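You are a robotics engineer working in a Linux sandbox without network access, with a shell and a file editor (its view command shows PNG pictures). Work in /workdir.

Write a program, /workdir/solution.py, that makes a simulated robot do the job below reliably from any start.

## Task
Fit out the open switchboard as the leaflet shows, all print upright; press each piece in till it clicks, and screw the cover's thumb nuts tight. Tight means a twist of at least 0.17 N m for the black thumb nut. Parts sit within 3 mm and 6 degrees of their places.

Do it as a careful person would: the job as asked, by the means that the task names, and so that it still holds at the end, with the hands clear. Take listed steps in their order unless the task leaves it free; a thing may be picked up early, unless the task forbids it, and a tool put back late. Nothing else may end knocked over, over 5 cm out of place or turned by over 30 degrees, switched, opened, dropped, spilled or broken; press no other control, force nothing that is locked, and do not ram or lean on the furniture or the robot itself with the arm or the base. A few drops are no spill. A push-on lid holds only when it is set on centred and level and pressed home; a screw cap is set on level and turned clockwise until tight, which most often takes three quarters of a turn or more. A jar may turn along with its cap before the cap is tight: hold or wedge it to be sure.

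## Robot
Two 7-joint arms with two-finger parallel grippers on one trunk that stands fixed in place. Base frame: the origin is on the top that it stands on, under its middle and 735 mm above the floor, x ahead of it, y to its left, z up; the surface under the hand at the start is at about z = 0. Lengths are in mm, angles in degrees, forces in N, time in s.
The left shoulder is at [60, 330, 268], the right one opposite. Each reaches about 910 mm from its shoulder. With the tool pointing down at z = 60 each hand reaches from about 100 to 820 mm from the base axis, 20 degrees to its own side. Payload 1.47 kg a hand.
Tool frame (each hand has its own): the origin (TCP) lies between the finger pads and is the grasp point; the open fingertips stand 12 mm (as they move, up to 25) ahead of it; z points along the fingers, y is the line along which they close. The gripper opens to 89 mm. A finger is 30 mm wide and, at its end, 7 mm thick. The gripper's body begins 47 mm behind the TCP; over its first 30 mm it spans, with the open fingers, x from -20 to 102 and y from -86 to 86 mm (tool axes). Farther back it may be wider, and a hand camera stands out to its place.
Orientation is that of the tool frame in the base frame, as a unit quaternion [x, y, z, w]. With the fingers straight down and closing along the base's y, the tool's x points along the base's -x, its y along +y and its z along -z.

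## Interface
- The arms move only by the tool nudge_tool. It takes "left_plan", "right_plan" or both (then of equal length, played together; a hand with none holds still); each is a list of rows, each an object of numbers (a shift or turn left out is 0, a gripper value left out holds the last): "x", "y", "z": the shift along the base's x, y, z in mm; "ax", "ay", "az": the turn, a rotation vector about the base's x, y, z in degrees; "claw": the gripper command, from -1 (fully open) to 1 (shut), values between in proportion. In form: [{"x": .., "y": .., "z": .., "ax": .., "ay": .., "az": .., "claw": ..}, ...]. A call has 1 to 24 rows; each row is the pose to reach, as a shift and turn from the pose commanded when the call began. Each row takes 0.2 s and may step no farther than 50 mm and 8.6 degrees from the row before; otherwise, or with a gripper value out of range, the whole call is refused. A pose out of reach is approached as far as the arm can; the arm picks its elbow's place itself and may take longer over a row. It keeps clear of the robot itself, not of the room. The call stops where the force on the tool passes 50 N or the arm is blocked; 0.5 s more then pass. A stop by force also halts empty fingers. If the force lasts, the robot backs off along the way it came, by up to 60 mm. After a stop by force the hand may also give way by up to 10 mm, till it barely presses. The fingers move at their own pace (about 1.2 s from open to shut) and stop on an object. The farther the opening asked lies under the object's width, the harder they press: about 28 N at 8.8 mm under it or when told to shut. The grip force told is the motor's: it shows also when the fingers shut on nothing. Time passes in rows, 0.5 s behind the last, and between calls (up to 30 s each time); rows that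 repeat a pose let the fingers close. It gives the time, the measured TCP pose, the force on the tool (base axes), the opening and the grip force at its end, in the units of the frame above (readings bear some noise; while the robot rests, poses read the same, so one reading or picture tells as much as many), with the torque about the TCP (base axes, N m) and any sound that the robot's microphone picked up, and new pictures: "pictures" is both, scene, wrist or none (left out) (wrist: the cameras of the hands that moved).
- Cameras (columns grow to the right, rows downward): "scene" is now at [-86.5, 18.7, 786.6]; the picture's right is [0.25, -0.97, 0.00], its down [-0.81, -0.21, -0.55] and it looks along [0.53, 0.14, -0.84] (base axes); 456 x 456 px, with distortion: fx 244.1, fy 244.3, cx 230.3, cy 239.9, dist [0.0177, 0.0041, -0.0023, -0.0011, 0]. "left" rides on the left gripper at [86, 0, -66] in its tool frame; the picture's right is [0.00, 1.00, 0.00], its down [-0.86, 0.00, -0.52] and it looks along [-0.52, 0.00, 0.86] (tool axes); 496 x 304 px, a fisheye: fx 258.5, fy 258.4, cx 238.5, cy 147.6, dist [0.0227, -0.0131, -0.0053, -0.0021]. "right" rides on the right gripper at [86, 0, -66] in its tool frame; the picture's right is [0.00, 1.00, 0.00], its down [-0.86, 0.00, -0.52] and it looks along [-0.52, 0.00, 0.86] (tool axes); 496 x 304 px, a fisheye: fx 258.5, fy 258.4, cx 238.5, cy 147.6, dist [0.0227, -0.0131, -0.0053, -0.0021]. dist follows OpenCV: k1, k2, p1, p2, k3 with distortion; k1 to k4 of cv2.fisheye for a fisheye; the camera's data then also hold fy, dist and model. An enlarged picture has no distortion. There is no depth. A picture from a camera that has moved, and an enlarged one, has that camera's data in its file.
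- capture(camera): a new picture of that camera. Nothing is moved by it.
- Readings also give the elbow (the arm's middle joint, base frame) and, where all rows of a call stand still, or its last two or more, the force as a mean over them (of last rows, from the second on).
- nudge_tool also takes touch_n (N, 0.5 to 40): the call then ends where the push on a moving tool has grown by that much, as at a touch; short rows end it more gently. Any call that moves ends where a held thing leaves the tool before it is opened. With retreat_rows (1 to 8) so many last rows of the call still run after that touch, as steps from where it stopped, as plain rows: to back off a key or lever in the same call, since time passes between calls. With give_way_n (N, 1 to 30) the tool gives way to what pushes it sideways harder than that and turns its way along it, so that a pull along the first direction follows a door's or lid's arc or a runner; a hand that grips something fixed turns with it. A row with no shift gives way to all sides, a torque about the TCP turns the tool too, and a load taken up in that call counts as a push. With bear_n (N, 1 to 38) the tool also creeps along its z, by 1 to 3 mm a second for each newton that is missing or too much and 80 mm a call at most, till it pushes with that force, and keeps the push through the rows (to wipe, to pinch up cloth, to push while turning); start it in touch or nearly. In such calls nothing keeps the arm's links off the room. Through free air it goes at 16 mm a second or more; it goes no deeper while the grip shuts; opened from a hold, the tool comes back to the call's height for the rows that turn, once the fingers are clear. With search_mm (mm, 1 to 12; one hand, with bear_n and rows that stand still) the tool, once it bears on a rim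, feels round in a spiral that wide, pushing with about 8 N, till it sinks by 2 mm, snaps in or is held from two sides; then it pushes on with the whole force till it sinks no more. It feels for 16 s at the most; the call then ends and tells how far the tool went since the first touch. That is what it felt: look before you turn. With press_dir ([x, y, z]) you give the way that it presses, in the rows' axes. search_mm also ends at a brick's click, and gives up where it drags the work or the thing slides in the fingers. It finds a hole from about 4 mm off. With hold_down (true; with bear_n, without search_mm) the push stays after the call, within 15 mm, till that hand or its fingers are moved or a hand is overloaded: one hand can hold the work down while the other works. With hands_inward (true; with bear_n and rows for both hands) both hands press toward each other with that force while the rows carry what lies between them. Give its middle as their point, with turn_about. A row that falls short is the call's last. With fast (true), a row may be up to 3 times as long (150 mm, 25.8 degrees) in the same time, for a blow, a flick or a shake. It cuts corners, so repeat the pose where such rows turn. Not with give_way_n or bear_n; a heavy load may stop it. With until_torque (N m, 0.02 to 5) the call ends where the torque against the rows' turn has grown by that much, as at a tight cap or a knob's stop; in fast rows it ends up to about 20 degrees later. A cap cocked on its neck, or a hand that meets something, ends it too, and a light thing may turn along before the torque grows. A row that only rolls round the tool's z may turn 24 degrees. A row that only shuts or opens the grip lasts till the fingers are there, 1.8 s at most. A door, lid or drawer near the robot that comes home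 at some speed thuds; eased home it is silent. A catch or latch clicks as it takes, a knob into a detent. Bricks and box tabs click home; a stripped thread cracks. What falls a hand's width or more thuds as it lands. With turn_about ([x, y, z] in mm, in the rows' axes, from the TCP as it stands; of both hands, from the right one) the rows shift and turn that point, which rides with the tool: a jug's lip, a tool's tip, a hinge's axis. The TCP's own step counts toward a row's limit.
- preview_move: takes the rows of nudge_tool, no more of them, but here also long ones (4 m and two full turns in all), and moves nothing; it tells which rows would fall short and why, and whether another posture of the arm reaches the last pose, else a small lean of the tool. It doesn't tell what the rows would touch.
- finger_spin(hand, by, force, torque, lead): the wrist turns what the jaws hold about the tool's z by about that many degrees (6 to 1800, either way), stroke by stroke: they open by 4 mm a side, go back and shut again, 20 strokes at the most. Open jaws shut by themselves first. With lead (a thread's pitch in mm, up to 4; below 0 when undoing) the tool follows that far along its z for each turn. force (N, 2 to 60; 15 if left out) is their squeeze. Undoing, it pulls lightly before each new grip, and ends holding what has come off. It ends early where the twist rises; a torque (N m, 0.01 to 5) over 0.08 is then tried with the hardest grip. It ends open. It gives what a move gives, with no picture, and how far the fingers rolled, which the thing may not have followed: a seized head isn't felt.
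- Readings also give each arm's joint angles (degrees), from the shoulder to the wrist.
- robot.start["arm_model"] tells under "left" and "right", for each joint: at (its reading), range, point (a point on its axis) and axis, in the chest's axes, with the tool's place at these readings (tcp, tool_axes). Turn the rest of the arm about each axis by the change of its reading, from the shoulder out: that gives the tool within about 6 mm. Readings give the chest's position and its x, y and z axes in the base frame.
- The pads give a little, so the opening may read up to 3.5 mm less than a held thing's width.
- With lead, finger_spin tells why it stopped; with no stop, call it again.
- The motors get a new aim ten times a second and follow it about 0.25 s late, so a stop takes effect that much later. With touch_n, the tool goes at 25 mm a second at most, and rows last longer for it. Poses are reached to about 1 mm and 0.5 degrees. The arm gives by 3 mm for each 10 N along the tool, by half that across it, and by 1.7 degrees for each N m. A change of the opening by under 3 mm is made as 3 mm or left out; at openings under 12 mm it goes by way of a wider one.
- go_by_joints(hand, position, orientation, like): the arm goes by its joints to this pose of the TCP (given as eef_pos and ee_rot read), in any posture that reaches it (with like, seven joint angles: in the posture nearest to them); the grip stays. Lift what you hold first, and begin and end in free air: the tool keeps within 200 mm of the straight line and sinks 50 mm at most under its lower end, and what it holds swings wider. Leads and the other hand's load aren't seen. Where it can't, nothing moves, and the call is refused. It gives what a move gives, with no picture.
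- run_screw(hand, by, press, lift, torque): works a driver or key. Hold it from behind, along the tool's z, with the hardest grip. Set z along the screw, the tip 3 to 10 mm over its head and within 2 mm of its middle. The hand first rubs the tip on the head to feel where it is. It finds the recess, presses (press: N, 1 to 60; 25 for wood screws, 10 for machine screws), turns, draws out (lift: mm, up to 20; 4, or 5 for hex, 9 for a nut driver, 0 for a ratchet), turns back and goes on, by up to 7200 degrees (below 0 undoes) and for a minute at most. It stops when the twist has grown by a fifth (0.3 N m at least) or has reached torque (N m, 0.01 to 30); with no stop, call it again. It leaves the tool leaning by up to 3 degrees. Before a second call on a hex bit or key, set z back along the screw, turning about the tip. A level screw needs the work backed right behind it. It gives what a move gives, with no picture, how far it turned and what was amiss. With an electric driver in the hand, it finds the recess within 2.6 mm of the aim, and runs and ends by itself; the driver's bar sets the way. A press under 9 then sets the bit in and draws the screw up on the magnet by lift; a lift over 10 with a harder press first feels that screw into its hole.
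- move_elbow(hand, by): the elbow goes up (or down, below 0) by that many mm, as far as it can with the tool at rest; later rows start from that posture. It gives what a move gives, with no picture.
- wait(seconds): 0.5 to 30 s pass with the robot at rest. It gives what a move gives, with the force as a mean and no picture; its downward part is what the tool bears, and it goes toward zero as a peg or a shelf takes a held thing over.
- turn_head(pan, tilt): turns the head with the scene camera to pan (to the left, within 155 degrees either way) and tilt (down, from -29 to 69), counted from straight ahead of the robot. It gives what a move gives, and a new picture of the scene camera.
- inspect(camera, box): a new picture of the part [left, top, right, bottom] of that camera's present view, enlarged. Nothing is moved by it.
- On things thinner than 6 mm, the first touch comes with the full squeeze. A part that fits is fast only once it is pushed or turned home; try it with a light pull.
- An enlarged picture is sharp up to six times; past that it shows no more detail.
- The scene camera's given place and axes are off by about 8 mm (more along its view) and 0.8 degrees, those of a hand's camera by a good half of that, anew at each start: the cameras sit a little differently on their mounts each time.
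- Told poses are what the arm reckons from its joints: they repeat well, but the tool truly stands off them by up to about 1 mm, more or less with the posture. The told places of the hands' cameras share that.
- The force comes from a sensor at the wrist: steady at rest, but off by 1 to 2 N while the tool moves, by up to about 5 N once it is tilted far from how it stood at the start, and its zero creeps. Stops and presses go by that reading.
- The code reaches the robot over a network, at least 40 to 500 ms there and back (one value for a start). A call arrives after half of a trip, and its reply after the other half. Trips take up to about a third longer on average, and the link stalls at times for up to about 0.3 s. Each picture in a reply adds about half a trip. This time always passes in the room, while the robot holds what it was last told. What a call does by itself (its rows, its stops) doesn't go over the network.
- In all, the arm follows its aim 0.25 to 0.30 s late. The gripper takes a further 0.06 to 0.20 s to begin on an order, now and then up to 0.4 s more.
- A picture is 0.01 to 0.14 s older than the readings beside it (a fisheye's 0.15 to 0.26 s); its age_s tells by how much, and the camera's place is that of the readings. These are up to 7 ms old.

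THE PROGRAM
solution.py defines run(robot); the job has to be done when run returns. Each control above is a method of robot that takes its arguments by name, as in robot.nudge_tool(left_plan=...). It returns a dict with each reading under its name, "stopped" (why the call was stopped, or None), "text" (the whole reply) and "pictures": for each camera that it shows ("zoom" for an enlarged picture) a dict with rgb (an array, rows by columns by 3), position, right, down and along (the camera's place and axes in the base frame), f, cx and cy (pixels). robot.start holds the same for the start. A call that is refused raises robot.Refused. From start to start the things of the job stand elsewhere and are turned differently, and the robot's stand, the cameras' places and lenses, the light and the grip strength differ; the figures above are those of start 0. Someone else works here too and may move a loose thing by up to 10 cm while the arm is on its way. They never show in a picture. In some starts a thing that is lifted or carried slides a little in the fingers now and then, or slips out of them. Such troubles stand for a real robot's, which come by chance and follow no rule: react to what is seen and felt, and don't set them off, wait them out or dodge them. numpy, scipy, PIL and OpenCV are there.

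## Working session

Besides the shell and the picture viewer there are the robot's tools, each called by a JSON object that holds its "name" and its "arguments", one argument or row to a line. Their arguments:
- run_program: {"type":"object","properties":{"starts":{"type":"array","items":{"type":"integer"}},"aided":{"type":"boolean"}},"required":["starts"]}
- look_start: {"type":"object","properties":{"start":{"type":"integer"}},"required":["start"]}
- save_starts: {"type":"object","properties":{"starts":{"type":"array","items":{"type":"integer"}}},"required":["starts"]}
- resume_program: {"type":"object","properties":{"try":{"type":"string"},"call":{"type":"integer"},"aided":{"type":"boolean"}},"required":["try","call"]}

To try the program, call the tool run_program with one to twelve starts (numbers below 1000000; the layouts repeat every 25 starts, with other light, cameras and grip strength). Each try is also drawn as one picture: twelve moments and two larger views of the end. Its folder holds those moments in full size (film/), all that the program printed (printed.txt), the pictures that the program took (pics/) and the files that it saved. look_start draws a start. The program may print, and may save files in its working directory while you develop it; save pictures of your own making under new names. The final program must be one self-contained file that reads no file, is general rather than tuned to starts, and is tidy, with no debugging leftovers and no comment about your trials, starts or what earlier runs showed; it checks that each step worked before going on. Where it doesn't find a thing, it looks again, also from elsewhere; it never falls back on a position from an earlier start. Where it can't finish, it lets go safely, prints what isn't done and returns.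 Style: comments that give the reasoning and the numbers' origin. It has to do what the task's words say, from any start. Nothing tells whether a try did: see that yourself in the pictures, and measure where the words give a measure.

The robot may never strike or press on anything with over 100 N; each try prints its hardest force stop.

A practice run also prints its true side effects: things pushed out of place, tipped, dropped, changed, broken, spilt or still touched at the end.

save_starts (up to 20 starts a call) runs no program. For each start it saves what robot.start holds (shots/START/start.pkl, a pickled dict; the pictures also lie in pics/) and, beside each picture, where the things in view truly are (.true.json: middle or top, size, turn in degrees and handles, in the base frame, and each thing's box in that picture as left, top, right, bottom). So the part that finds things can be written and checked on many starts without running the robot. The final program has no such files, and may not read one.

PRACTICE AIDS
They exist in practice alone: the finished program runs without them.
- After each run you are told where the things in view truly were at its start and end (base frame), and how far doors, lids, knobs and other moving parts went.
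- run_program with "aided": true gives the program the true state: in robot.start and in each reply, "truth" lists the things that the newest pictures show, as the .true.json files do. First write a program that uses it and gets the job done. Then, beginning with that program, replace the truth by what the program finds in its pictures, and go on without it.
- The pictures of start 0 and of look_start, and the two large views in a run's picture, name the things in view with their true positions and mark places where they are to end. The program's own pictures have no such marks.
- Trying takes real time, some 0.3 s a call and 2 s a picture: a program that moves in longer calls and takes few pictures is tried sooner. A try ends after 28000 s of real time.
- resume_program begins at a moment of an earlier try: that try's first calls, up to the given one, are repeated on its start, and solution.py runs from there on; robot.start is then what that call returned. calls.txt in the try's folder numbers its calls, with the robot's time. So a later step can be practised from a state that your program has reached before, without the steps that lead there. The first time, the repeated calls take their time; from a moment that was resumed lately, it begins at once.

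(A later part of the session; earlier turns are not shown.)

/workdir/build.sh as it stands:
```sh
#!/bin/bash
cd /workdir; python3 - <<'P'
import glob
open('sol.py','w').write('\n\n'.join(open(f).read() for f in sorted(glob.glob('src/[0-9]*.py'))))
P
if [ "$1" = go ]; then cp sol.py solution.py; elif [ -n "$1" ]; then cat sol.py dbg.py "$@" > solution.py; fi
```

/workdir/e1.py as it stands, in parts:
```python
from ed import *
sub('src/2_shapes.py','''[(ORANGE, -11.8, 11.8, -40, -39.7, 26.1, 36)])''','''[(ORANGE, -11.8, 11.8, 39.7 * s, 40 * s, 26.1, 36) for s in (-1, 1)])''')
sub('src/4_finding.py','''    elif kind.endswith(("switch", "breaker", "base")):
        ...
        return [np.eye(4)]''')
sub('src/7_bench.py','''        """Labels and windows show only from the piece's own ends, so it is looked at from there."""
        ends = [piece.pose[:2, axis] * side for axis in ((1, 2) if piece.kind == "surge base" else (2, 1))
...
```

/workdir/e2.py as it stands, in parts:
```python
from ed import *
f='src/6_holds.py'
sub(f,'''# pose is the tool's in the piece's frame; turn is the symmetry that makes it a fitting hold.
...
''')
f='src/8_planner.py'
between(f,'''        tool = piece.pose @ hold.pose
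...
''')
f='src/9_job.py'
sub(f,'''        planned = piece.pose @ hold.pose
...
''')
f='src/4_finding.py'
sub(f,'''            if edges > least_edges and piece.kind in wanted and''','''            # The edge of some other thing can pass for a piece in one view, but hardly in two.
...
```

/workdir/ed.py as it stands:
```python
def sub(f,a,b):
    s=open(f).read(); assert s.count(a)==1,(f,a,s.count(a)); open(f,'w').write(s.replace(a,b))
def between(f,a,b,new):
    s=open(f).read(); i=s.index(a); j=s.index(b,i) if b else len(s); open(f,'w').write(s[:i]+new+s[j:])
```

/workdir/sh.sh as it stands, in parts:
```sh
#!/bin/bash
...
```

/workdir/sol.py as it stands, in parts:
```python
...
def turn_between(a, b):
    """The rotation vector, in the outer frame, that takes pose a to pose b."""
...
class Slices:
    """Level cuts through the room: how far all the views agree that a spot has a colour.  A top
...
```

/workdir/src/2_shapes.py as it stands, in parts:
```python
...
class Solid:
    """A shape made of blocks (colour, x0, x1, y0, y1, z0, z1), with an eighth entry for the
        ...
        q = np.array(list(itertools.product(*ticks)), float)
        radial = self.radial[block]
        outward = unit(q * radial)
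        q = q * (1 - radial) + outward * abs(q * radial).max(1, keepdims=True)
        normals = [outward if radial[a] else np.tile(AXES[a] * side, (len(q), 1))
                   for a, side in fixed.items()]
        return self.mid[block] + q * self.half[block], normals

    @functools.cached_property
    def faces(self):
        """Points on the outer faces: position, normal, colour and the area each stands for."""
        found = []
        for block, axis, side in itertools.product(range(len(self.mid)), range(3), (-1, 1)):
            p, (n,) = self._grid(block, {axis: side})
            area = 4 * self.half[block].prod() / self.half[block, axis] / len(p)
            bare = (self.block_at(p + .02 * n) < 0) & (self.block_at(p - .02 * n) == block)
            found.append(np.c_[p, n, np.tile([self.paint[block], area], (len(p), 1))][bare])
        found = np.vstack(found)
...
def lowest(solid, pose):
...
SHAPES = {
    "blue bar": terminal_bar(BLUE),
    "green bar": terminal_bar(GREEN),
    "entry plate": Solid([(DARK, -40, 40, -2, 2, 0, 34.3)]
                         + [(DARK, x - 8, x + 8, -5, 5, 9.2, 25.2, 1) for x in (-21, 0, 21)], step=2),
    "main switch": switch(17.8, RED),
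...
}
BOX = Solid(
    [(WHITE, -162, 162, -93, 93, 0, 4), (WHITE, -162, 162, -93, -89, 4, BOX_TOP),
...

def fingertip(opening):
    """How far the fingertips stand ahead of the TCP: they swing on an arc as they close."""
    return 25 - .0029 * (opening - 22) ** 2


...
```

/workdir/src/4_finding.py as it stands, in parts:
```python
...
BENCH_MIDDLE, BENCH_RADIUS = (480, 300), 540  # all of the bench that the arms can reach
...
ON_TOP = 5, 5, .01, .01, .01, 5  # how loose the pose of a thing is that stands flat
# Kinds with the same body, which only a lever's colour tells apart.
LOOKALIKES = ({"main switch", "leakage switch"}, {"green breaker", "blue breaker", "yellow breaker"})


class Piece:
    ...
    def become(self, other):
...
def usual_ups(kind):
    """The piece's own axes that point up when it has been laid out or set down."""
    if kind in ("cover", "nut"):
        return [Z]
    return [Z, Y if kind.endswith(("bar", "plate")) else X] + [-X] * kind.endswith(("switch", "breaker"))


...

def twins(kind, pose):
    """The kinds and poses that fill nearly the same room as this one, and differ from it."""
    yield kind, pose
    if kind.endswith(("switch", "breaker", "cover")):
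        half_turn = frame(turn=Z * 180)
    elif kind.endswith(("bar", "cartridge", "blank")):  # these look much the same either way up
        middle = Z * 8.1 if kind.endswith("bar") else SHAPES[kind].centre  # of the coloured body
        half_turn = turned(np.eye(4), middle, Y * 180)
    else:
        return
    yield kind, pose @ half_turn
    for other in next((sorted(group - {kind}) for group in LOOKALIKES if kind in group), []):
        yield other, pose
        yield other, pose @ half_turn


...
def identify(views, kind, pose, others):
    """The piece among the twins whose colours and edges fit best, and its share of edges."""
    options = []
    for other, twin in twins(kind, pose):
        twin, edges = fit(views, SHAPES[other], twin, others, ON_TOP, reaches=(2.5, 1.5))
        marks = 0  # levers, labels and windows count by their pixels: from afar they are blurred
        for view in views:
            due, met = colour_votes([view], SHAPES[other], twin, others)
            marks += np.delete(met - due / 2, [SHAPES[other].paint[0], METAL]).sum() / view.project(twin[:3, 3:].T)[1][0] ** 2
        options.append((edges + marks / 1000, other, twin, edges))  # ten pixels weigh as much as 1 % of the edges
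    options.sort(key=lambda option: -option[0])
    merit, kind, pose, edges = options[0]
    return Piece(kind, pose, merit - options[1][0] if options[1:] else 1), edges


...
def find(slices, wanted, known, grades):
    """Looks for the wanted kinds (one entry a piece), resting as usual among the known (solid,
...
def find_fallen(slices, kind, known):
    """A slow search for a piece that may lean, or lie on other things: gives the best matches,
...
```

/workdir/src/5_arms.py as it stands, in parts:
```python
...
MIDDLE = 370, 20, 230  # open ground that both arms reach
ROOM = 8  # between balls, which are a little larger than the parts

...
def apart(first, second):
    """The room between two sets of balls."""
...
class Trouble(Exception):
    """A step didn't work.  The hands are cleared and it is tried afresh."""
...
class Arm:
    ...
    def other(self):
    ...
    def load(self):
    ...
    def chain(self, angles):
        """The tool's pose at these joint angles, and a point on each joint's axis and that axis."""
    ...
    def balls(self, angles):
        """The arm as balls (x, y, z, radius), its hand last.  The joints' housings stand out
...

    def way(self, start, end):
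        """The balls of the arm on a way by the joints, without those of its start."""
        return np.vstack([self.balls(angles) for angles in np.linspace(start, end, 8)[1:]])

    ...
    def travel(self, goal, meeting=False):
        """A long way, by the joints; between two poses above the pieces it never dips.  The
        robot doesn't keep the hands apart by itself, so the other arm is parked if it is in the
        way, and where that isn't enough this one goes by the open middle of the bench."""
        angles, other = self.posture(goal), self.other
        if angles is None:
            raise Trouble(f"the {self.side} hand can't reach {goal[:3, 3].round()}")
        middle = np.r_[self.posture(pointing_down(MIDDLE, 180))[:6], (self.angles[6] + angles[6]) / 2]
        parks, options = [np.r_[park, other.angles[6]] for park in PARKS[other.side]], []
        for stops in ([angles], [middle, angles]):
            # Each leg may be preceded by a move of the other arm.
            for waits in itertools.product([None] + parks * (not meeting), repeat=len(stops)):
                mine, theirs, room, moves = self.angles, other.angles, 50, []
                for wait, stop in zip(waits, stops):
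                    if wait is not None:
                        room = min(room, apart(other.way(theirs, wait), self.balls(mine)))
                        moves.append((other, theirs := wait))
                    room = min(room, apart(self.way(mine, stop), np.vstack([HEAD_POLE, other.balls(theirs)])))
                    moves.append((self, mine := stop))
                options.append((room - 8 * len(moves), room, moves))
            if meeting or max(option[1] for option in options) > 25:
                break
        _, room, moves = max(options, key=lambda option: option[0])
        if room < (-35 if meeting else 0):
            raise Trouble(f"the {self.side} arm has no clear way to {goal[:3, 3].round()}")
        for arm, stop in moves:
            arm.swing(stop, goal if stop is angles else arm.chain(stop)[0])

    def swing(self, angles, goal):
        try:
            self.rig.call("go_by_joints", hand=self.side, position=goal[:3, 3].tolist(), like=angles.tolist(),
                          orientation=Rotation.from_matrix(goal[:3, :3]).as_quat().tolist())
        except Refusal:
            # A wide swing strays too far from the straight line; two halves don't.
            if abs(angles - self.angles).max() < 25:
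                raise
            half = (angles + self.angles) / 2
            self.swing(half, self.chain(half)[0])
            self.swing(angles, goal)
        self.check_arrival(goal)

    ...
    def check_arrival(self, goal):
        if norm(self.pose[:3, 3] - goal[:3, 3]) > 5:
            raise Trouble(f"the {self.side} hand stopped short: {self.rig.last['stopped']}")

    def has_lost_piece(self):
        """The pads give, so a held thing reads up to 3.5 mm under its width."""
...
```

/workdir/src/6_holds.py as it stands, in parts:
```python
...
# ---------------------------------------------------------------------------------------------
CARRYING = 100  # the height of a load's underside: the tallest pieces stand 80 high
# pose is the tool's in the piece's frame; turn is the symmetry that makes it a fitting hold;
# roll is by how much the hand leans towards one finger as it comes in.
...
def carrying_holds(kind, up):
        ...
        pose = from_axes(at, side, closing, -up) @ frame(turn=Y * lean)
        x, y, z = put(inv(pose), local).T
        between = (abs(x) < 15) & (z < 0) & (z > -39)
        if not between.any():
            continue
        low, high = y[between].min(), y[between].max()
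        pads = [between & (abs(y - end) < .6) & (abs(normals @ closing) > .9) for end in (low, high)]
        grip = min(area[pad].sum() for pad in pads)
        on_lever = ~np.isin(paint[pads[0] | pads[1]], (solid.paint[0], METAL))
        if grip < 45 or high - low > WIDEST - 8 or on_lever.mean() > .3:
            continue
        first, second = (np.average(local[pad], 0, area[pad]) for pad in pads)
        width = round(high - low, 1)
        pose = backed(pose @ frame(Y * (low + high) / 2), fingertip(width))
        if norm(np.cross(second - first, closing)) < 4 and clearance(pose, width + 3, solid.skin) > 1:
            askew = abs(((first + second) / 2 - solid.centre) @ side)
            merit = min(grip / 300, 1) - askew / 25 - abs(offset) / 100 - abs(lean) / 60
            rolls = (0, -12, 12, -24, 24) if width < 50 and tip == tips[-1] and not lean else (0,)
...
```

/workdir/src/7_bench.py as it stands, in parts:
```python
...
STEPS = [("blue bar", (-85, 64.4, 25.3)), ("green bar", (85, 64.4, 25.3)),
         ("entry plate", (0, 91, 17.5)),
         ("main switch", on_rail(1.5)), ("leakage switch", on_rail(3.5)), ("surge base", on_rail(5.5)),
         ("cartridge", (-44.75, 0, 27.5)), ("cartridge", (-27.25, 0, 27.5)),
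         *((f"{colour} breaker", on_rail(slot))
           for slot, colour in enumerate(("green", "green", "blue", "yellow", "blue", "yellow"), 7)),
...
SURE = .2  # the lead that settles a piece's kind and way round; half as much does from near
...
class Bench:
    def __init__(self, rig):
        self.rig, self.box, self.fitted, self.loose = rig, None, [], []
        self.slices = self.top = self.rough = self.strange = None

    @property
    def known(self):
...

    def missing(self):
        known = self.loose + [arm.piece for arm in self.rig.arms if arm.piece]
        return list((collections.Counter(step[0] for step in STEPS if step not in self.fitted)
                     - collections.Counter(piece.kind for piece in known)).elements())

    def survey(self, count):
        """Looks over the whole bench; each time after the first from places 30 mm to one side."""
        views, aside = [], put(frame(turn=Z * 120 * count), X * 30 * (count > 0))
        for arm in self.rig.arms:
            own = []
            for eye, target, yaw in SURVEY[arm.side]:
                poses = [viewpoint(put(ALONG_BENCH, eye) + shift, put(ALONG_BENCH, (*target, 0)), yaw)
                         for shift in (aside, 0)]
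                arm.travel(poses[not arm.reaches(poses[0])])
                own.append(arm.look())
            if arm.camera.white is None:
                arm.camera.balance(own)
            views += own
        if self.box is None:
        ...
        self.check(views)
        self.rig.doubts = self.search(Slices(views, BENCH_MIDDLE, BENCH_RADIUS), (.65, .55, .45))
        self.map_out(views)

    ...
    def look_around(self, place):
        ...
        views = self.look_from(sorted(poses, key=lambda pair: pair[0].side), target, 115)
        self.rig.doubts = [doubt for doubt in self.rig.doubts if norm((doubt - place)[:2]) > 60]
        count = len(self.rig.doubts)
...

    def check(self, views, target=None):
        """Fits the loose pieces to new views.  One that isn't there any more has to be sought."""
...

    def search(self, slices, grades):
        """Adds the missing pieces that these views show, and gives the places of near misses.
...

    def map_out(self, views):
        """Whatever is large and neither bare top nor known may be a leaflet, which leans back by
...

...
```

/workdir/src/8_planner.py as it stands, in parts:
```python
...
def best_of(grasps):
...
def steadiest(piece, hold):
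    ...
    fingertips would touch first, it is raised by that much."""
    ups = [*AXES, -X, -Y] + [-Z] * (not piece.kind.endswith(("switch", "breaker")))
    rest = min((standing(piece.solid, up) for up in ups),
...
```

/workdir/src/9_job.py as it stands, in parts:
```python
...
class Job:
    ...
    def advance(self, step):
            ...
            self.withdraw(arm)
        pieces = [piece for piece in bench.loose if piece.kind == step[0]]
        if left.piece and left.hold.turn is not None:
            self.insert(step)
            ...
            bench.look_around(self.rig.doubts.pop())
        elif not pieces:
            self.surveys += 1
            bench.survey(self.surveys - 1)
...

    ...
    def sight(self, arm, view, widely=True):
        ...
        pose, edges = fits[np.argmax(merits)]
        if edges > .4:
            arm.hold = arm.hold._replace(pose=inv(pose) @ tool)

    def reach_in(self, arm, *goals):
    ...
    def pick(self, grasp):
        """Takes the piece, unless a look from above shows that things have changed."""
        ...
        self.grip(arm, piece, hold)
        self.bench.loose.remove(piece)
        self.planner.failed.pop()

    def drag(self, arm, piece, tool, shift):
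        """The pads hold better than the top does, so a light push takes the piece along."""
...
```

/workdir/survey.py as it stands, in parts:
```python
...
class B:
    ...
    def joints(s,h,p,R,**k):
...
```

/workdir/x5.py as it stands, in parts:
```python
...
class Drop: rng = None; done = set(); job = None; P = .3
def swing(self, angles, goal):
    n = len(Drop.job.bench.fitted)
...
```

```bash
cd /workdir && rm -rf src_bak2 && cp -r src src_bak2 && python3 - <<'E'
from ed import *
A='src/5_arms.py'
sub('src/6_holds.py','''CARRYING = 100  # the height of a load's underside: the tallest pieces stand 80 high
''','')
sub(A,'''ROOM = 8 ''','''CARRYING = 100  # the height of a load's underside: the tallest pieces stand 80 high
ROOM = 8 ''')
between(A,'    def way(self','    @functools.cached_property\n    def parked','''    def underside(self, angles):
        """The height of the lowest part of the hand and its load."""
        parts = [self.body, self.load] if self.piece else [self.body]
        moved = self.chain(angles)[0] @ inv(self.pose)
        return min(lowest(solid, moved @ pose) for solid, pose in parts)

    def arch(self, start, end):
        """The stops between two postures.  Where a turning wrist would dip the hand among the
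        pieces, the shoulder lifts it."""
        way = np.linspace(start, end, 9)
        heights = [self.underside(angles) for angles in way]
        dip = min(heights[0], heights[-1], CARRYING) - min(heights)
        if dip < 8:
            return []
        stop = way[np.argmin(heights)]
        pose, points, axes = self.chain(stop)
        stop[1] += np.degrees((dip + 15) / np.cross(axes[1], pose[:3, 3] - points[1])[2])
        return self.arch(start, stop) + [stop] + self.arch(stop, end)

    def way(self, start, end):
        """The balls of the arm on a way by the joints, without those of its start."""
        legs = itertools.pairwise([start, *self.arch(start, end), end])
        return np.vstack([self.balls(angles) for leg in legs for angles in np.linspace(*leg, 8)[1:]])

''')
sub(A,'''        """A long way, by the joints; between two poses above the pieces it never dips.  The
        robot doesn't keep the hands apart by itself, so the other arm is parked if it is in the
        way, and where that isn't enough this one goes by the open middle of the bench."""''',
'''        """A long way, by the joints.  The robot doesn't keep the hands apart by itself, so the
        other arm is parked if it is in the way, and where that isn't enough this one goes by
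        the open middle of the bench."""''')
sub(A,'''            arm.swing(stop, goal if stop is angles else arm.chain(stop)[0])

    def swing(self, angles, goal):
        try:''','''            for higher in arm.arch(arm.angles, stop):
                arm.swing(higher)
            arm.swing(stop, goal if stop is angles else None)

    def swing(self, angles, goal=None):
        goal = self.chain(angles)[0] if goal is None else goal
        try:''')
sub(A,'''            half = (angles + self.angles) / 2
            self.swing(half, self.chain(half)[0])
''','''            self.swing((angles + self.angles) / 2)
''')
sub('src/6_holds.py','''        on_lever = ~np.isin(paint[pads[0] | pads[1]], (solid.paint[0], METAL))
''','''        on_lever = ~np.isin(paint[pads[0] | pads[1]], (WHITE, METAL)) & has_lever(kind)
''')
sub('src/2_shapes.py','''BOX = Solid(''','''BOX = Solid(''')
sub('src/2_shapes.py','''def fingertip(opening):''','''def has_lever(kind):
    return kind.endswith(("switch", "breaker"))


def fingertip(opening):''')
sub('src/4_finding.py','''[-X] * kind.endswith(("switch", "breaker"))''','''[-X] * has_lever(kind)''')
sub('src/4_finding.py','''    if kind.endswith(("switch", "breaker", "cover")):''','''    if has_lever(kind) or kind == "cover":''')
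sub('src/6_holds.py','''    if kind.endswith(("switch", "breaker", "cover")):''','''    if has_lever(kind) or kind == "cover":''')
sub('src/8_planner.py','''(not piece.kind.endswith(("switch", "breaker")))''','''(not has_lever(piece.kind))''')
B='src/7_bench.py'
between(B,'    def missing(self):','    def survey(','''    def shortfall(self):
        """For each kind, how many more are needed than are known."""
        counts = collections.Counter(step[0] for step in STEPS if step not in self.fitted)
        counts.subtract(piece.kind for piece in self.loose + [arm.piece for arm in self.rig.arms if arm.piece])
        return counts

    def missing(self):
        return list(self.shortfall().elements())

    def sort_out(self):
        """Hidden levers can leave one too many of a kind: the least sure is the missing lookalike."""
        for kind in self.missing():
            spare = [piece for piece in self.loose if self.shortfall()[piece.kind] < 0 and piece.kind in lookalikes(kind)]
            if spare:
                piece = min(spare, key=lambda piece: piece.lead)
                piece.become(Piece(kind, piece.pose))

''')
F='src/4_finding.py'
sub(F,'''# Kinds with the same body, which only a lever's colour tells apart.
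LOOKALIKES = ({"main switch", "leakage switch"}, {"green breaker", "blue breaker", "yellow breaker"})
''','')
sub(F,'''def twins(kind, pose):''','''def lookalikes(kind):
    """The other kinds with the same body, which only a lever's colour tells apart."""
    return [other for other in SHAPES if has_lever(kind) and other != kind and other.split()[-1] == kind.split()[-1]]


def twins(kind, pose):''')
sub(F,'''next((sorted(group - {kind}) for group in LOOKALIKES if kind in group), [])''','lookalikes(kind)')
sub(F,'''        options.append((edges + marks / 1000, other, twin, edges))  # ten pixels weigh as much as 1 % of the edges
''','''        # Ten pixels weigh as much as 1 % of the edges; with no lever in sight, the kind stays.
        options.append((edges + marks / 1000 + .01 * (other == kind), other, twin, edges))
''')
between(B,'''        self.rig.doubts = self.search(Slices(views, BENCH''','''        self.map_out''','''        self.rig.doubts = []
        self.search(Slices(views, BENCH_MIDDLE, BENCH_RADIUS))
''')
between(B,'''        self.rig.doubts = [doubt for doubt in self.rig.doubts if norm((doubt - place)''','''    def check(''','''        self.searched.append(place)
        self.rig.doubts = [doubt for doubt in self.rig.doubts if norm((doubt - place)[:2]) > 60]
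        count = len(self.rig.doubts)
        if views:
            self.check(views)
            self.search(Slices(views, target, 260), place)
        self.rig.doubts = [doubt for k, doubt in enumerate(self.rig.doubts)
                           if self.missing() and (k < count or norm((doubt - place)[:2]) > 60)]

''')
between(B,'''    def search(self, slices, grades):''','''    def map_out(''','''    def search(self, slices, place=None):
        """Adds the missing pieces that the views of this place, or of the whole bench, show.  The
        cover comes first: it is large, and its parts look like other white pieces.  Among the
        many poses of a fallen piece one will fit by chance, so such a match counts only where
        all the views are aimed; elsewhere it is a place to look at next."""
        grades, hunches = (.65, .55, .45) if place is None else (.65, .55), []
        for first in (True, False):
            self.loose += find(slices, [kind for kind in self.missing() if (kind == "cover") == first], self.known, grades)
            for kind in [kind for kind in self.missing() if (kind == "cover") == first]:
                for edges, piece in find_fallen(slices, kind, self.known)[:3]:
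                    if edges > .55 and place is not None and norm((piece.centre - place)[:2]) < piece.solid.radius + 70:
                        self.loose.append(piece)
                        break
                    if edges > grades[-1] and all(norm((piece.centre - other)[:2]) > 50 for other in self.searched):
                        hunches.append((edges, tuple(piece.centre)))
        self.rig.doubts += [np.array(hunch) for _, hunch in sorted(hunches)]

''')
sub(B,'''        self.slices = self.top = self.rough = self.strange = None
''','''        self.slices = self.top = self.rough = self.strange = None
        self.searched = []  # the places looked round since a piece was last taken
''')
J='src/9_job.py'
sub(J,'''        pieces = [piece for piece in bench.loose if piece.kind == step[0]]
''','''        bench.sort_out()
        pieces = [piece for piece in bench.loose if piece.kind == step[0]]
        leaning = (piece for piece in bench.loose if abs(piece.pose[2, :3]).max() < .98)
''')
sub(J,'''        elif not pieces:
''','''        elif not pieces and (grasp := best_of(map(planner.to_carry, leaning))):  # it may lie underneath
            place = grasp.piece.centre
            self.pick(grasp)
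            self.rig.doubts.append(place)
        elif not pieces:
''')
sub(J,'''        self.bench.loose.remove(piece)
        self.planner.failed.pop()
''','''        self.bench.loose.remove(piece)
        self.bench.searched.clear()
        self.planner.failed.pop()
''')
sub(J,'''        if edges > .4:
            arm.hold = arm.hold._replace(pose=inv(pose) @ tool)
''','''        if edges < .4:
            return
        arm.hold = arm.hold._replace(pose=inv(pose) @ tool)
        # From so near, a lever or window that was hidden on the bench shows plainly.
        seen, _ = identify([view], arm.piece.kind, pose, [])
        if seen.lead > .75 * SURE and (seen.kind != arm.piece.kind or norm(turn_between(seen.pose, pose)) > 90):
            arm.piece = Piece(seen.kind, arm.piece.pose @ inv(pose) @ seen.pose, seen.lead)
            arm.hold = arm.hold._replace(pose=inv(seen.pose) @ tool, turn=None)
            raise Trouble(f"the {seen.kind} in the fingers was taken for something else")
''')
sub('x5.py','def swing(self, angles, goal):','def swing(self, angles, goal=None):')
E
./build.sh; python3 t27.py nut blank "green breaker" 2>&1 | tail -22; cat t14.py | head -30
```

```text
nut X: r1.0 r1.0 r1.0 r1.0 | -X: r1.0 r1.0 r1.0 r1.0 | -Z: r1.0 r1.0 r1.0 r1.0 | tilt: l2.0 l2.0 l2.0 l2.0
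blank X: r2.0 r2.0 r2.0 r2.0 | -X: r2.0 r2.0 r2.0 r2.0 | Y: r1.3 r1.3 r1.3 r1.3 | -Y: r1.3 r1.3 r1.3 r1.3 | Z: l2.0 l2.0 l2.0 l2.0 | -Z: r2.0 r2.0 r2.0 r2.0
green breaker X: r1.5 r1.5 r1.5 r1.5 | -X: r1.5 r1.5 r1.5 r1.5 | Y: r1.2 r1.2 r1.2 r1.2 | -Y: r1.2 r1.2 r1.2 r1.2 | Z: l2.0 l2.0 l2.0 l2.0 | -Z: r2.0 r2.0 r2.0 r2.0 | -Z+y: r2.0 r2.0 r2.0 r2.0 | -Z-y: r2.0 r2.0 r2.0 r2.0
from lay2 import *
for s in map(int,sys.argv[1:]):
    job,V=survey(s); b=job.bench; pl=job.planner
    b.loose=[Piece(k,p) for k,p in pickle.load(open(f'v/found{s}.pkl','rb'))]
    b.map_out(V);out=[];T=time.time()
    for step in STEPS:
      kind=step[0]
      for _ in range(5):
        t=time.time()
        ps=[p for p in b.loose if p.kind==kind]
        try:
            st=list(b.in_the_way(kind))
            if st: out.append(f'STRAY {[q.kind for q in st]} for {kind}')
            g=best_of(pl.to_carry(q) for q in st if q not in ps) or pl.next_move([q for q in st if q in ps] or ps);p=g.piece
            if isinstance(g,Drag): out.append(f'DRAG {p.kind} {g.shift} {time.time()-t:.0f}s');p.pose=frame(g.shift)@p.pose;continue
            b.loose.remove(p)
            if p in ps and (g.hold.turn is not None or g.arm.side=='right' and pl.handover(p,g.hold,1)):
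                if g.score<.9 or time.time()-t>3: out.append(f'{kind} {g.arm.side[0]} s{g.score:.1f} {time.time()-t:.0f}s')
                break
            g.arm.piece,g.arm.hold=p,g.hold
            try: f=pl.free_place(g.arm)
            finally: g.arm.piece=None
            out.append(f'MOVE {p.kind}{"" if p in ps else " for "+kind} {g.arm.side[0]} s{g.score:.1f} {p.centre[:2].round()}->{f[:2,3].round()} {time.time()-t:.0f}s')
            p.pose=f;b.loose.append(p)
        except Trouble as e:
            out.append(f'TROUBLE {e} {ps[0].centre.round()}')
            if ps[0] in b.loose: b.loose.remove(ps[0])
            break
      b.fitted.append(step)
    print('==',s,f'{time.time()-T:.0f}s','; '.join(out),flush=True)
```

```bash
cd /workdir && python3 - <<'E'
from ed import *
sub('src/7_bench.py','''        self.rig.doubts = []
        self.search(''','''        self.rig.doubts, self.searched = [], []
        self.search(''')
sub('src/7_bench.py','the places looked round since a piece was last taken','the places looked round since the last survey or pick')
sub('src/5_arms.py','''        if norm(self.pose[:3, 3] - goal[:3, 3]) > 5:
''','''        if norm(self.pose[:3, 3] - goal[:3, 3]) > 5:
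            self.reaching = True
            self.rig.doubts.append(self.pose[:3, 3])
''')
E
./build.sh; ./sh.sh runs/028_start15 129 178 200 | grep -v "go_by" | cut -c1-190; echo; ./sh.sh runs/028_start15 462 490 200 | grep -v "go_by" | cut -c1-190;
```

```text
[129] t256 l {'bear_n': 20, 'give_way_n': 2} [524.1 473.9 58.4] [86.3 65.4 58.4] F [-2.4, -0.5, 19.7] o 10.8 g 28.3 {'heard': 'snap'}
[130] t258 l {'bear_n': 1, 'give_way_n': 1} [524.1 473.9 58.4] [86.3 65.4 58.4] F [1.2, 1.0, 0.1] o 10.8 g 27.8 
[131] t259 l {'open': 20.0} [523.8 473.9 57.3] [86.1 65.6 57.3] F [-0.5, 0.6, -0.2] o 19.6 g 0.1 
[132] t260 l [522.2 473.8 133.7] [ 84.9 66.7 133.7] F [-0.2, 0.6, -0.4] o 19.6 g 0.0 
[132] PICK entry plate left [778.2 375.7 17.1] score 1.45 merit 0.45 w 10.0 o 24.0 z [ 2.9 -2.4 -9.3]
[134] t270 l {'open': 24.0} [740.8 407.4 132.6] [ 192.3 -134.9 132.6] F [-0.7, 0.9, -0.5] o 23.6 g 0.1 
[136] t276 l T8 [771.1 382.8 39.9] [ 196.3 -173.7 39.9] F [-1.3, 1.1, 0.9] o 24.0 g 0.6 TOUCH 
[136] miss [-0.7 1.7 5.5] [ 0. 0.1 -0.1]
[136] TROUBLE At the entry plate: the left hand stopped short: the force on the tool changed by as much as was asked; the commanded pose now lies on the row's line, as far along as the tool 
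[137] t277 l [741.8 406.6 131.9] [ 192.5 -136.2 131.9] F [-0.4, 1.1, -0.1] o 23.6 g 0.0 
[137] LOOKAROUND [771.8 381.1 34.4]
[145] search 0s missing [] cover [693. 674. 11.] [0 0 1] 0.68; cartridge [446. 3. 7.] [-1 0 0] 0.01; cartridge [ 319. -127. 7.] [1 0 0] 0.05; nut [665. 512. 8.] [0 0 1] 1.00; blue breaker [5
[145] PICK entry plate left [778.2 375.9 17.1] score 1.45 merit 0.45 w 10.0 o 24.0 z [ 2.9 -2.4 -9.3]
[147] t297 l {'open': 24.0} [741.5 407.6 132.4] [ 193. -135.3 132.4] F [-0.5, 1.1, -0.3] o 23.6 g 0.1 
[149] t303 l T8 [769.9 382.8 39.6] [ 195.5 -172.9 39.6] F [-1.0, 0.8, 0.5] o 24.0 g 0.3 TOUCH 
[149] miss [-1.4 1.1 5.2] [-0.1 -0.4 -0.4]
[149] TROUBLE At the entry plate: the left hand stopped short: the force on the tool changed by as much as was asked; the commanded pose now lies on the row's line, as far along as the tool 
[150] t304 l [740.3 407.6 132.1] [ 192.1 -134.4 132.1] F [-0.4, 0.9, -0.1] o 23.6 g 0.0 
[150] LOOKAROUND [771.3 381.7 34.4]
[158] search 0s missing [] cover [693. 674. 11.] [0 0 1] 0.68; cartridge [446. 3. 7.] [-1 0 0] 0.01; cartridge [ 319. -127. 7.] [1 0 0] 0.05; nut [665. 512. 8.] [0 0 1] 1.00; blue breaker [5
[158] PICK entry plate left [778.2 375.8 17.1] score 1.41 merit 0.41 w 4.0 o 18.0 z [ 0. 0. -10.]
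[160] t324 l {'open': 18.0} [764.1 359.4 133.1] [ 174.8 -185.3 133.1] F [0.0, 0.6, 0.7] o 17.6 g 0.0 
[162] t328 l T8 [776. 372.7 50.8] [ 192.7 -184.3 50.8] F [0.2, 0.5, 0.7] o 17.6 g 0.0 
[162] miss [-0.1 0.2 0.2] [-0. -0.1 -0.2]
[163] t330 l {'open': 0.0} [776. 372.7 50.8] [ 192.7 -184.3 50.8] F [0.0, 0.6, 0.6] o 4.0 g 25.7 
[164] t332 l [775.5 372.1 149.8] [ 191.9 -184.4 149.8] F [-0.2, 0.3, 0.2] o 4.0 g 25.5 
[164] PUTDOWN
[165] sight entry plate 0.94 col 0.86 tool on piece [ 0.1 0.3 -0.8] [ 0.4 -0. -0.3]
[168] t347 l T4 [371.9 -47. 51.8] [-389.9 -194.9 51.8] F [0.1, 0.5, 0.7] o 4.0 g 25.2 TOUCH 
[168] miss [0.2 0.6 2.8] [ 0. -0.1 -0.3]
[169] t349 l {'open': 13.0} [371.9 -46.9 51.8] [-389.8 -194.9 51.8] F [-0.1, 0.7, 0.1] o 12.8 g 0.0 
[170] t350 l [372. -46.1 134.4] [-389.2 -194.4 134.4] F [0.2, 0.3, 0.2] o 12.8 g 0.1 
[170] PICK entry plate left [372.2 -47.4 17.1] score 2.00 merit 1.00 w 10 o 24 z [ 0. 0. -10.]
[172] t352 l {'open': 24.0} [372.5 -47.3 133.9] [-389.7 -195.6 133.9] F [0.0, 0.2, 0.2] o 24.0 g 0.1 
[174] t357 l T8 [371.6 -47.3 34.7] [-390.3 -194.9 34.7] F [-0.2, 0.7, 0.2] o 24.0 g 0.1 
[174] miss [0.1 0.4 0.1] [ 0. -0. 0.]
[175] t358 l {'open': 0.0} [371.5 -47.4 34.8] [-390.4 -194.9 34.8] F [-0.2, 0.7, 0.2] o 10.0 g 27.7 
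[176] t360 l [371.4 -47.2 134.6] [-390.4 -194.7 134.6] F [0.3, 0.0, -0.3] o 10.0 g 27.5 
[176] INSERT entry plate real 525 cpu 34
[177] DROP entry plate [479.9 191.5 130.4] in box frame [-144.8 -102.8 130.4]
[178] t363 l {'open': 24.0} [483.3 191.5 147.5] [-142.4 -105.2 147.5] F [0.2, -0.2, -0.1] o 24.4 g 0.0 
[178] TROUBLE At the entry plate: the entry plate has left the fingers.

[462] t1159 l {'open': 47.8} [482.9 343.1 90.4] [-35.4 2.2 90.4] F [-0.7, 0.1, 0.0] o 47.6 g 0.0 
[463] t1160 l [482.5 343.3 160.5] [-35.5 2.6 160.5] F [-0.2, 0.0, -0.2] o 47.6 g 0.1 
[465] sure cartridge 0.26
[465] PICK cartridge left [471. 228.5 28.7] score -0.05 merit -0.34 w 38.8 o 45.8 z [-0.9 0.8 -9.9]
[468] t1178 l {'open': 45.8} [480. 220. 140.8] [-124.5 -82.8 140.8] F [0.0, -0.3, 0.1] o 47.6 g 0.0 
[470] t1182 l T8 [473.6 225.2 77.6] [-125.4 -74.6 77.6] F [-0.7, -0.3, 0.7] o 47.6 g 0.1 TOUCH 
[470] miss [ 0.5 -0.6 6.3] [-0.2 -0. 0.1]
[470] TROUBLE At the cartridge: the left hand stopped short: the force on the tool changed by as much as was asked; the commanded pose now lies on the row's line, as far along as the tool go
[471] t1183 l [479. 218.7 146.9] [-126.2 -83. 146.9] F [0.2, -0.3, 0.2] o 44.8 g 0.0 
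[471] LOOKAROUND [473.1 225.8 71.3]
[481] search 0s missing [] cover [693. 674. 11.] [0 0 1] 0.68; nut [665. 512. 8.] [0 0 1] 1.00; blue breaker [536. 107. 37.] [0 0 1] 0.77; nut [413. 435. 8.] [0 0 1] 1.00; blank [278. 260. 9
[481] PICK cartridge left [470.3 228.4 28.7] score 0.01 merit -0.34 w 38.8 o 45.8 z [-0.9 0.8 -9.9]
[483] t1208 l {'open': 45.8} [479.6 219.5 140.9] [-125.2 -82.8 140.9] F [-0.3, -0.2, 0.2] o 44.8 g 0.1 
[485] t1212 l T8 [473. 225.7 70.8] [-125.5 -73.8 70.8] F [-0.1, -0.7, 0.3] o 44.8 g 0.0 
[485] miss [-0.6 0.1 -0.5] [0.2 0.3 0.2]
[486] t1214 l {'open': 0.0} [473.3 225.6 71.3] [-125.3 -74.1 71.3] F [-0.1, -0.6, 0.5] o 38.8 g 28.2 
[487] t1215 l [472.9 226.1 166.4] [-125.2 -73.4 166.4] F [-0.2, -0.4, -0.3] o 38.8 g 28.7 
[487] PUTDOWN
[488] sight cartridge 0.94 col 0.97 tool on piece [ 0.8 0.3 -1.2] [ 0.1 -0.1 -0.1]
[490] t1224 l T4 [270.9 96.1 65. ] [-360. -22.3 65. ] F [-0.1, -0.4, 0.4] o 38.8 g 27.7 TOUCH 
[490] miss [0.3 0.4 3.9] [ 0.1 0. -0. ]
```

```bash
cd /workdir && cat dbg.py && cat x1.py && cat x5.py && cat build.sh && wc -l src/*.py
```

```text
# ================= development hooks (not part of the final program) =================
import pickle, time, os, sys, traceback
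np.set_printoptions(precision=1, suppress=True, linewidth=220)
class Dev:
    n = 0; views = 0; t0 = time.time(); quiet = troubles = 0; box = None
def say(*a):
    with open('log.txt', 'a') as f: _print(f'[{Dev.n}]', *a, file=f)
class Tap:
    def __init__(s, robot): s.r = robot; s.start = robot.start; s.Refused = robot.Refused
    def __getattr__(s, name):
        if name.startswith('_'): raise AttributeError(name)
        def call(**k):
            try: r = getattr(s.r, name)(**k)
            except s.r.Refused as e: say(name, 'REFUSED', e); raise
            Dev.n += 1
            if name == 'inspect': return r
            h = k.get('hand') or ('left' if 'left_plan' in k else 'right')
            opt = {a: b for a, b in k.items() if a not in ('left_plan', 'right_plan', 'hand', 'position', 'orientation', 'like')}
            rows = k.get(h + '_plan')
            if rows and 'claw' in rows[0]: opt['open'] = round((1 - rows[0]['claw']) * 44.5, 1)
            extra = {a: b for a, b in r.items() if not a.startswith(('left', 'right', 'chest', 'head', 'time_s', 'text', 'pictures', 'stopped', 'truth'))}
            p = np.array(r[h + '_eef_pos'])
            say(f"  t{r['time_s']:.0f}", name[:6], h[0], opt or '', p, '' if Dev.box is None else put(inv(Dev.box), p), 'F', r[h + '_ft_force'], 'o', r[h + '_opening'], 'g', r[h + '_grasp_force'], (r['stopped'] or '').replace('the force on the tool changed by as much as was asked; the commanded pose now lies on the row\'s line, as far along as the tool got', 'TOUCH'), extra or '')
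            return r
        return call
    def __reduce__(s): return (type(None), ())
_look = Arm.look
def look(self, *a, **k):
    v = _look(self, *a, **k); v.name = f'{Dev.n:04d}'
    pickle.dump(dict(jpg=cv2.imencode('.png', v.rgb)[1], told=v.told, f=v.f, centre=v.centre, side=self.side, error=self.camera.error, white=self.camera.white,
                     hands=[(float(a.reading('opening')), a.pose) for a in self.rig.arms]), open(f'v{v.name}.pkl', 'wb'))
    return v
Arm.look = look
_glide = Arm.glide
def glide(self, *goals, **k):
    r = _glide(self, *goals, **k)
    if k.get('touch_n'): say('      miss', self.pose[:3, 3] - goals[-1][:3, 3], turn_between(goals[-1], self.pose))
    return r
Arm.glide = glide
_fit = fit
def fit(views, solid, pose, *a, **k):
    out, share = _fit(views, solid, pose, *a, **k)
    caller = sys._getframe(1).f_code.co_name
    if caller not in ('calibrate', 'settle', 'identify', '<listcomp>', '<genexpr>', 'sight', 'find_fallen'):
        name = next((n for n, s in SHAPES.items() if s is solid), 'box'); d = inv(pose) @ out
        say('   fit', caller, name, f'{share:.2f}', 'shift', put(d, solid.centre) - solid.centre, 'turn', turn_between(np.eye(4), d))
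        pickle.dump((name, out), open(f'f{views[-1].name}_{name[:3]}.pkl', 'wb'))
    return out, share
_settle = settle
def settle(views, solid, pose, others):
    out, share = _settle(views, solid, pose, others)
    if sys._getframe(1).f_code.co_name == 'check' and (share < .6 or norm(out - pose) > 3):
        name = next(n for n, s in SHAPES.items() if s is solid)
        say('   check', name, f'{share:.2f} col {colour_share(views, solid, out, others):.2f}', put(out, solid.centre) - put(pose, solid.centre), turn_between(pose, out))
    return out, share
def _wrap(cls, name, before=None, after=None):
    f = getattr(cls, name)
    def g(self, *a, **k):
        if before: before(self, *a, **k)
        t = time.process_time(); r = f(self, *a, **k)
        if after: after(self, r, time.process_time() - t, *a, **k)
        return r
    setattr(cls, name, g)
def _pieces(b, r, t, *a, **k):
    Dev.box = b.box
    say(f'search {t:.0f}s missing', b.missing(), '; '.join(f'{p.kind} {p.centre.round()} {np.array(upmost(p.pose)).astype(int)} {p.lead:.2f}' for p in b.loose))
_wrap(Bench, 'search', after=_pieces)
_wrap(Bench, 'find_box', after=lambda b, r, t, *a: say('box', b.box[:3, 3], turn_between(np.eye(4), b.box), [(x.camera.error[:3, 3], turn_between(np.eye(4), x.camera.error) * 10) for x in b.rig.arms]))
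_wrap(Bench, 'make_sure', after=lambda b, r, t, p: say('sure', p.kind, f'{p.lead:.2f}'))
_wrap(Job, 'pick', before=lambda j, g: say('PICK', g.piece.kind, g.arm.side, g.piece.centre, f'score {g.score:.2f} merit {g.hold.merit:.2f} w', g.hold.width, 'o', g.opening, 'z', (g.piece.pose @ g.hold.pose)[:3, 2] * 10))
_wrap(Job, 'hand_over', before=lambda j, *a: say('HANDOVER'))
_wrap(Job, 'put_down', before=lambda j, a: say('PUTDOWN'))
_wrap(Bench, 'look_around', before=lambda b, p: say('LOOKAROUND', p))
_wrap(Bench, 'survey', before=lambda b, n: say('SURVEY'))
_wrap(Job, 'drag', before=lambda j, a, p, t, s: say('DRAG', p.kind, p.centre, s))
_ff = find_fallen
def find_fallen(slices, kind, known):
    t = time.process_time(); p, e = _ff(slices, kind, known); say('FALLEN', kind, f'{e:.2f}', p and (p.centre, p.pose[2, :3] * 10), f'{time.process_time() - t:.0f}s'); return p, e
_wrap(Job, 'insert', before=lambda j, *a, **k: say('INSERT', j.rig.left.piece.kind, f'real {time.time() - Dev.t0:.0f} cpu {time.process_time():.0f}'))
_wrap(Job, 'advance', before=lambda j, s: keep(j))
def _sighted(j, r, t, arm, view, *a):
    d = inv(arm.taken) @ arm.hold.pose; S, pose = arm.load
    say('   sight', arm.piece.kind, f'{_fit([view], S, pose, loose=[.01] * 6, reaches=(1.5,))[1]:.2f} col {colour_share([view], S, pose, []):.2f} tool on piece', put(d, Z * 20) - Z * 20, turn_between(np.eye(4), d))
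    pickle.dump((arm.piece.kind, pose), open(f'f{view.name}_hand.pkl', 'wb'))
_wrap(Job, 'sight', after=_sighted)
def keep(job):
    b = job.bench; P = lambda p: p and (p.kind, p.pose, p.lead, p.examined)
    if b.top is None: return
    st = job.rig.robot.start
    if not os.path.exists('start.pkl'): pickle.dump({k: v for k, v in st.items() if k in ('arm_model', 'chest position', 'chest axes', 'pictures')}, open('start.pkl', 'wb'))
    state = dict(n=Dev.n, box=b.box, fitted=b.fitted, loose=[P(p) for p in b.loose], doubts=job.rig.doubts, failed=job.planner.failed,
                 cams=[vars(a.camera) for a in job.rig.arms], held=[(P(a.piece), a.hold and tuple(a.hold), a.taken, a.reaching) for a in job.rig.arms], top=np.packbits(b.top), strange=b.strange.astype(np.float16), rough=np.uint8(b.rough*255),
                 last={k: v for k, v in job.rig.last.items() if k not in ('pictures', 'arm_model')})
    pickle.dump(state, open(f's{Dev.n:04d}.pkl', 'wb'))
def restore(robot, path, offline=False):
    state = pickle.load(open(path, 'rb')); last = state['last'] if offline else robot.start
    robot.start = pickle.load(open(os.path.dirname(path) + '/start.pkl', 'rb')); job = Job(robot); job.rig.last = last; b = job.bench
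    def P(t):
        if t: p = Piece(*t[:3]); p.examined = t[3]; return p
    Dev.n = state['n']; Dev.box = b.box = state['box']; b.fitted = state['fitted']; b.loose = [P(t) for t in state['loose']]; job.rig.doubts = state['doubts']
    for a, c, (p, h, t, r) in zip(job.rig.arms, state['cams'], state['held']):
        vars(a.camera).update(c); a.piece = P(p); a.hold = h and Hold(*h); a.taken = t; a.reaching = r
    b.slices = Slices([], BENCH_MIDDLE, BENCH_RADIUS); n = b.slices.count
    b.top = np.unpackbits(state['top'])[:n * n].reshape(n, n) > 0; b.strange = state['strange'].astype(float); b.rough = state.get('rough', b.top * 0) / 255
    return job
_print = print
def print(*a, **k):
    if a and str(a[0]).startswith('At the'): say('TROUBLE', *a); Dev.troubles += 1
    else: _print(*a, **k)
def run(robot):
    robot = Tap(robot)
    job = Job(robot)
    try: job.work(); job.finish()
    except Exception: say(traceback.format_exc()); print('CRASH')
    print('fitted', len(job.bench.fitted), 'troubles', Dev.troubles, f'real {time.time() - Dev.t0:.0f}')
# dev harness: lets go of loads at random points of their way, tilted, to practise the recovery
_swing = Arm.swing
class Drop: rng = None; done = set(); job = None; P = .3
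def swing(self, angles, goal=None):
    n = len(Drop.job.bench.fitted)
    if self.piece and n not in Drop.done and Drop.rng.random() < Drop.P and abs(angles - self.angles).max() > 8:
        Drop.done.add(n)
        f = Drop.rng.uniform(.3, 1); q = self.angles + f * (angles - self.angles)
        pose = self.chain(q)[0]
        if self.piece.kind != 'cover':
            pose = frame(Z * 10) @ turned(pose, pose[:3, 3], Drop.rng.normal(0, 12, 3))
        try: _swing(self, q, pose)
        except Refusal: return _swing(self, angles, goal)
        c = put(self.load[1], self.piece.solid.centre)
        say('DROP', self.piece.kind, c, 'in box frame', put(inv(Drop.job.bench.box), c))
        self.stand(opening=min(self.hold.width + 14, 89))
    return _swing(self, angles, goal)
Arm.swing = swing
def run(robot):
    Drop.rng = np.random.default_rng(int(abs(robot.start['pictures']['left']['rgb'].astype(int).sum())) % 100000)
    robot = Tap(robot)
    Drop.job = job = Job(robot)
    try: job.work(); job.finish()
    except Exception: say(traceback.format_exc()); print('CRASH')
    print('fitted', len(job.bench.fitted), 'troubles', Dev.troubles, 'drops', len(Drop.done), f'real {time.time() - Dev.t0:.0f}')
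#!/bin/bash
cd /workdir; python3 - <<'P'
import glob
open('sol.py','w').write('\n\n'.join(open(f).read() for f in sorted(glob.glob('src/[0-9]*.py'))))
P
if [ "$1" = go ]; then cp sol.py solution.py; elif [ -n "$1" ]; then cat sol.py dbg.py "$@" > solution.py; fi
    53 src/1_frames.py
   204 src/2_shapes.py
   351 src/3_vision.py
   227 src/4_finding.py
   298 src/5_arms.py
   117 src/6_holds.py
   218 src/7_bench.py
   191 src/8_planner.py
   326 src/9_job.py
  1985 total
```

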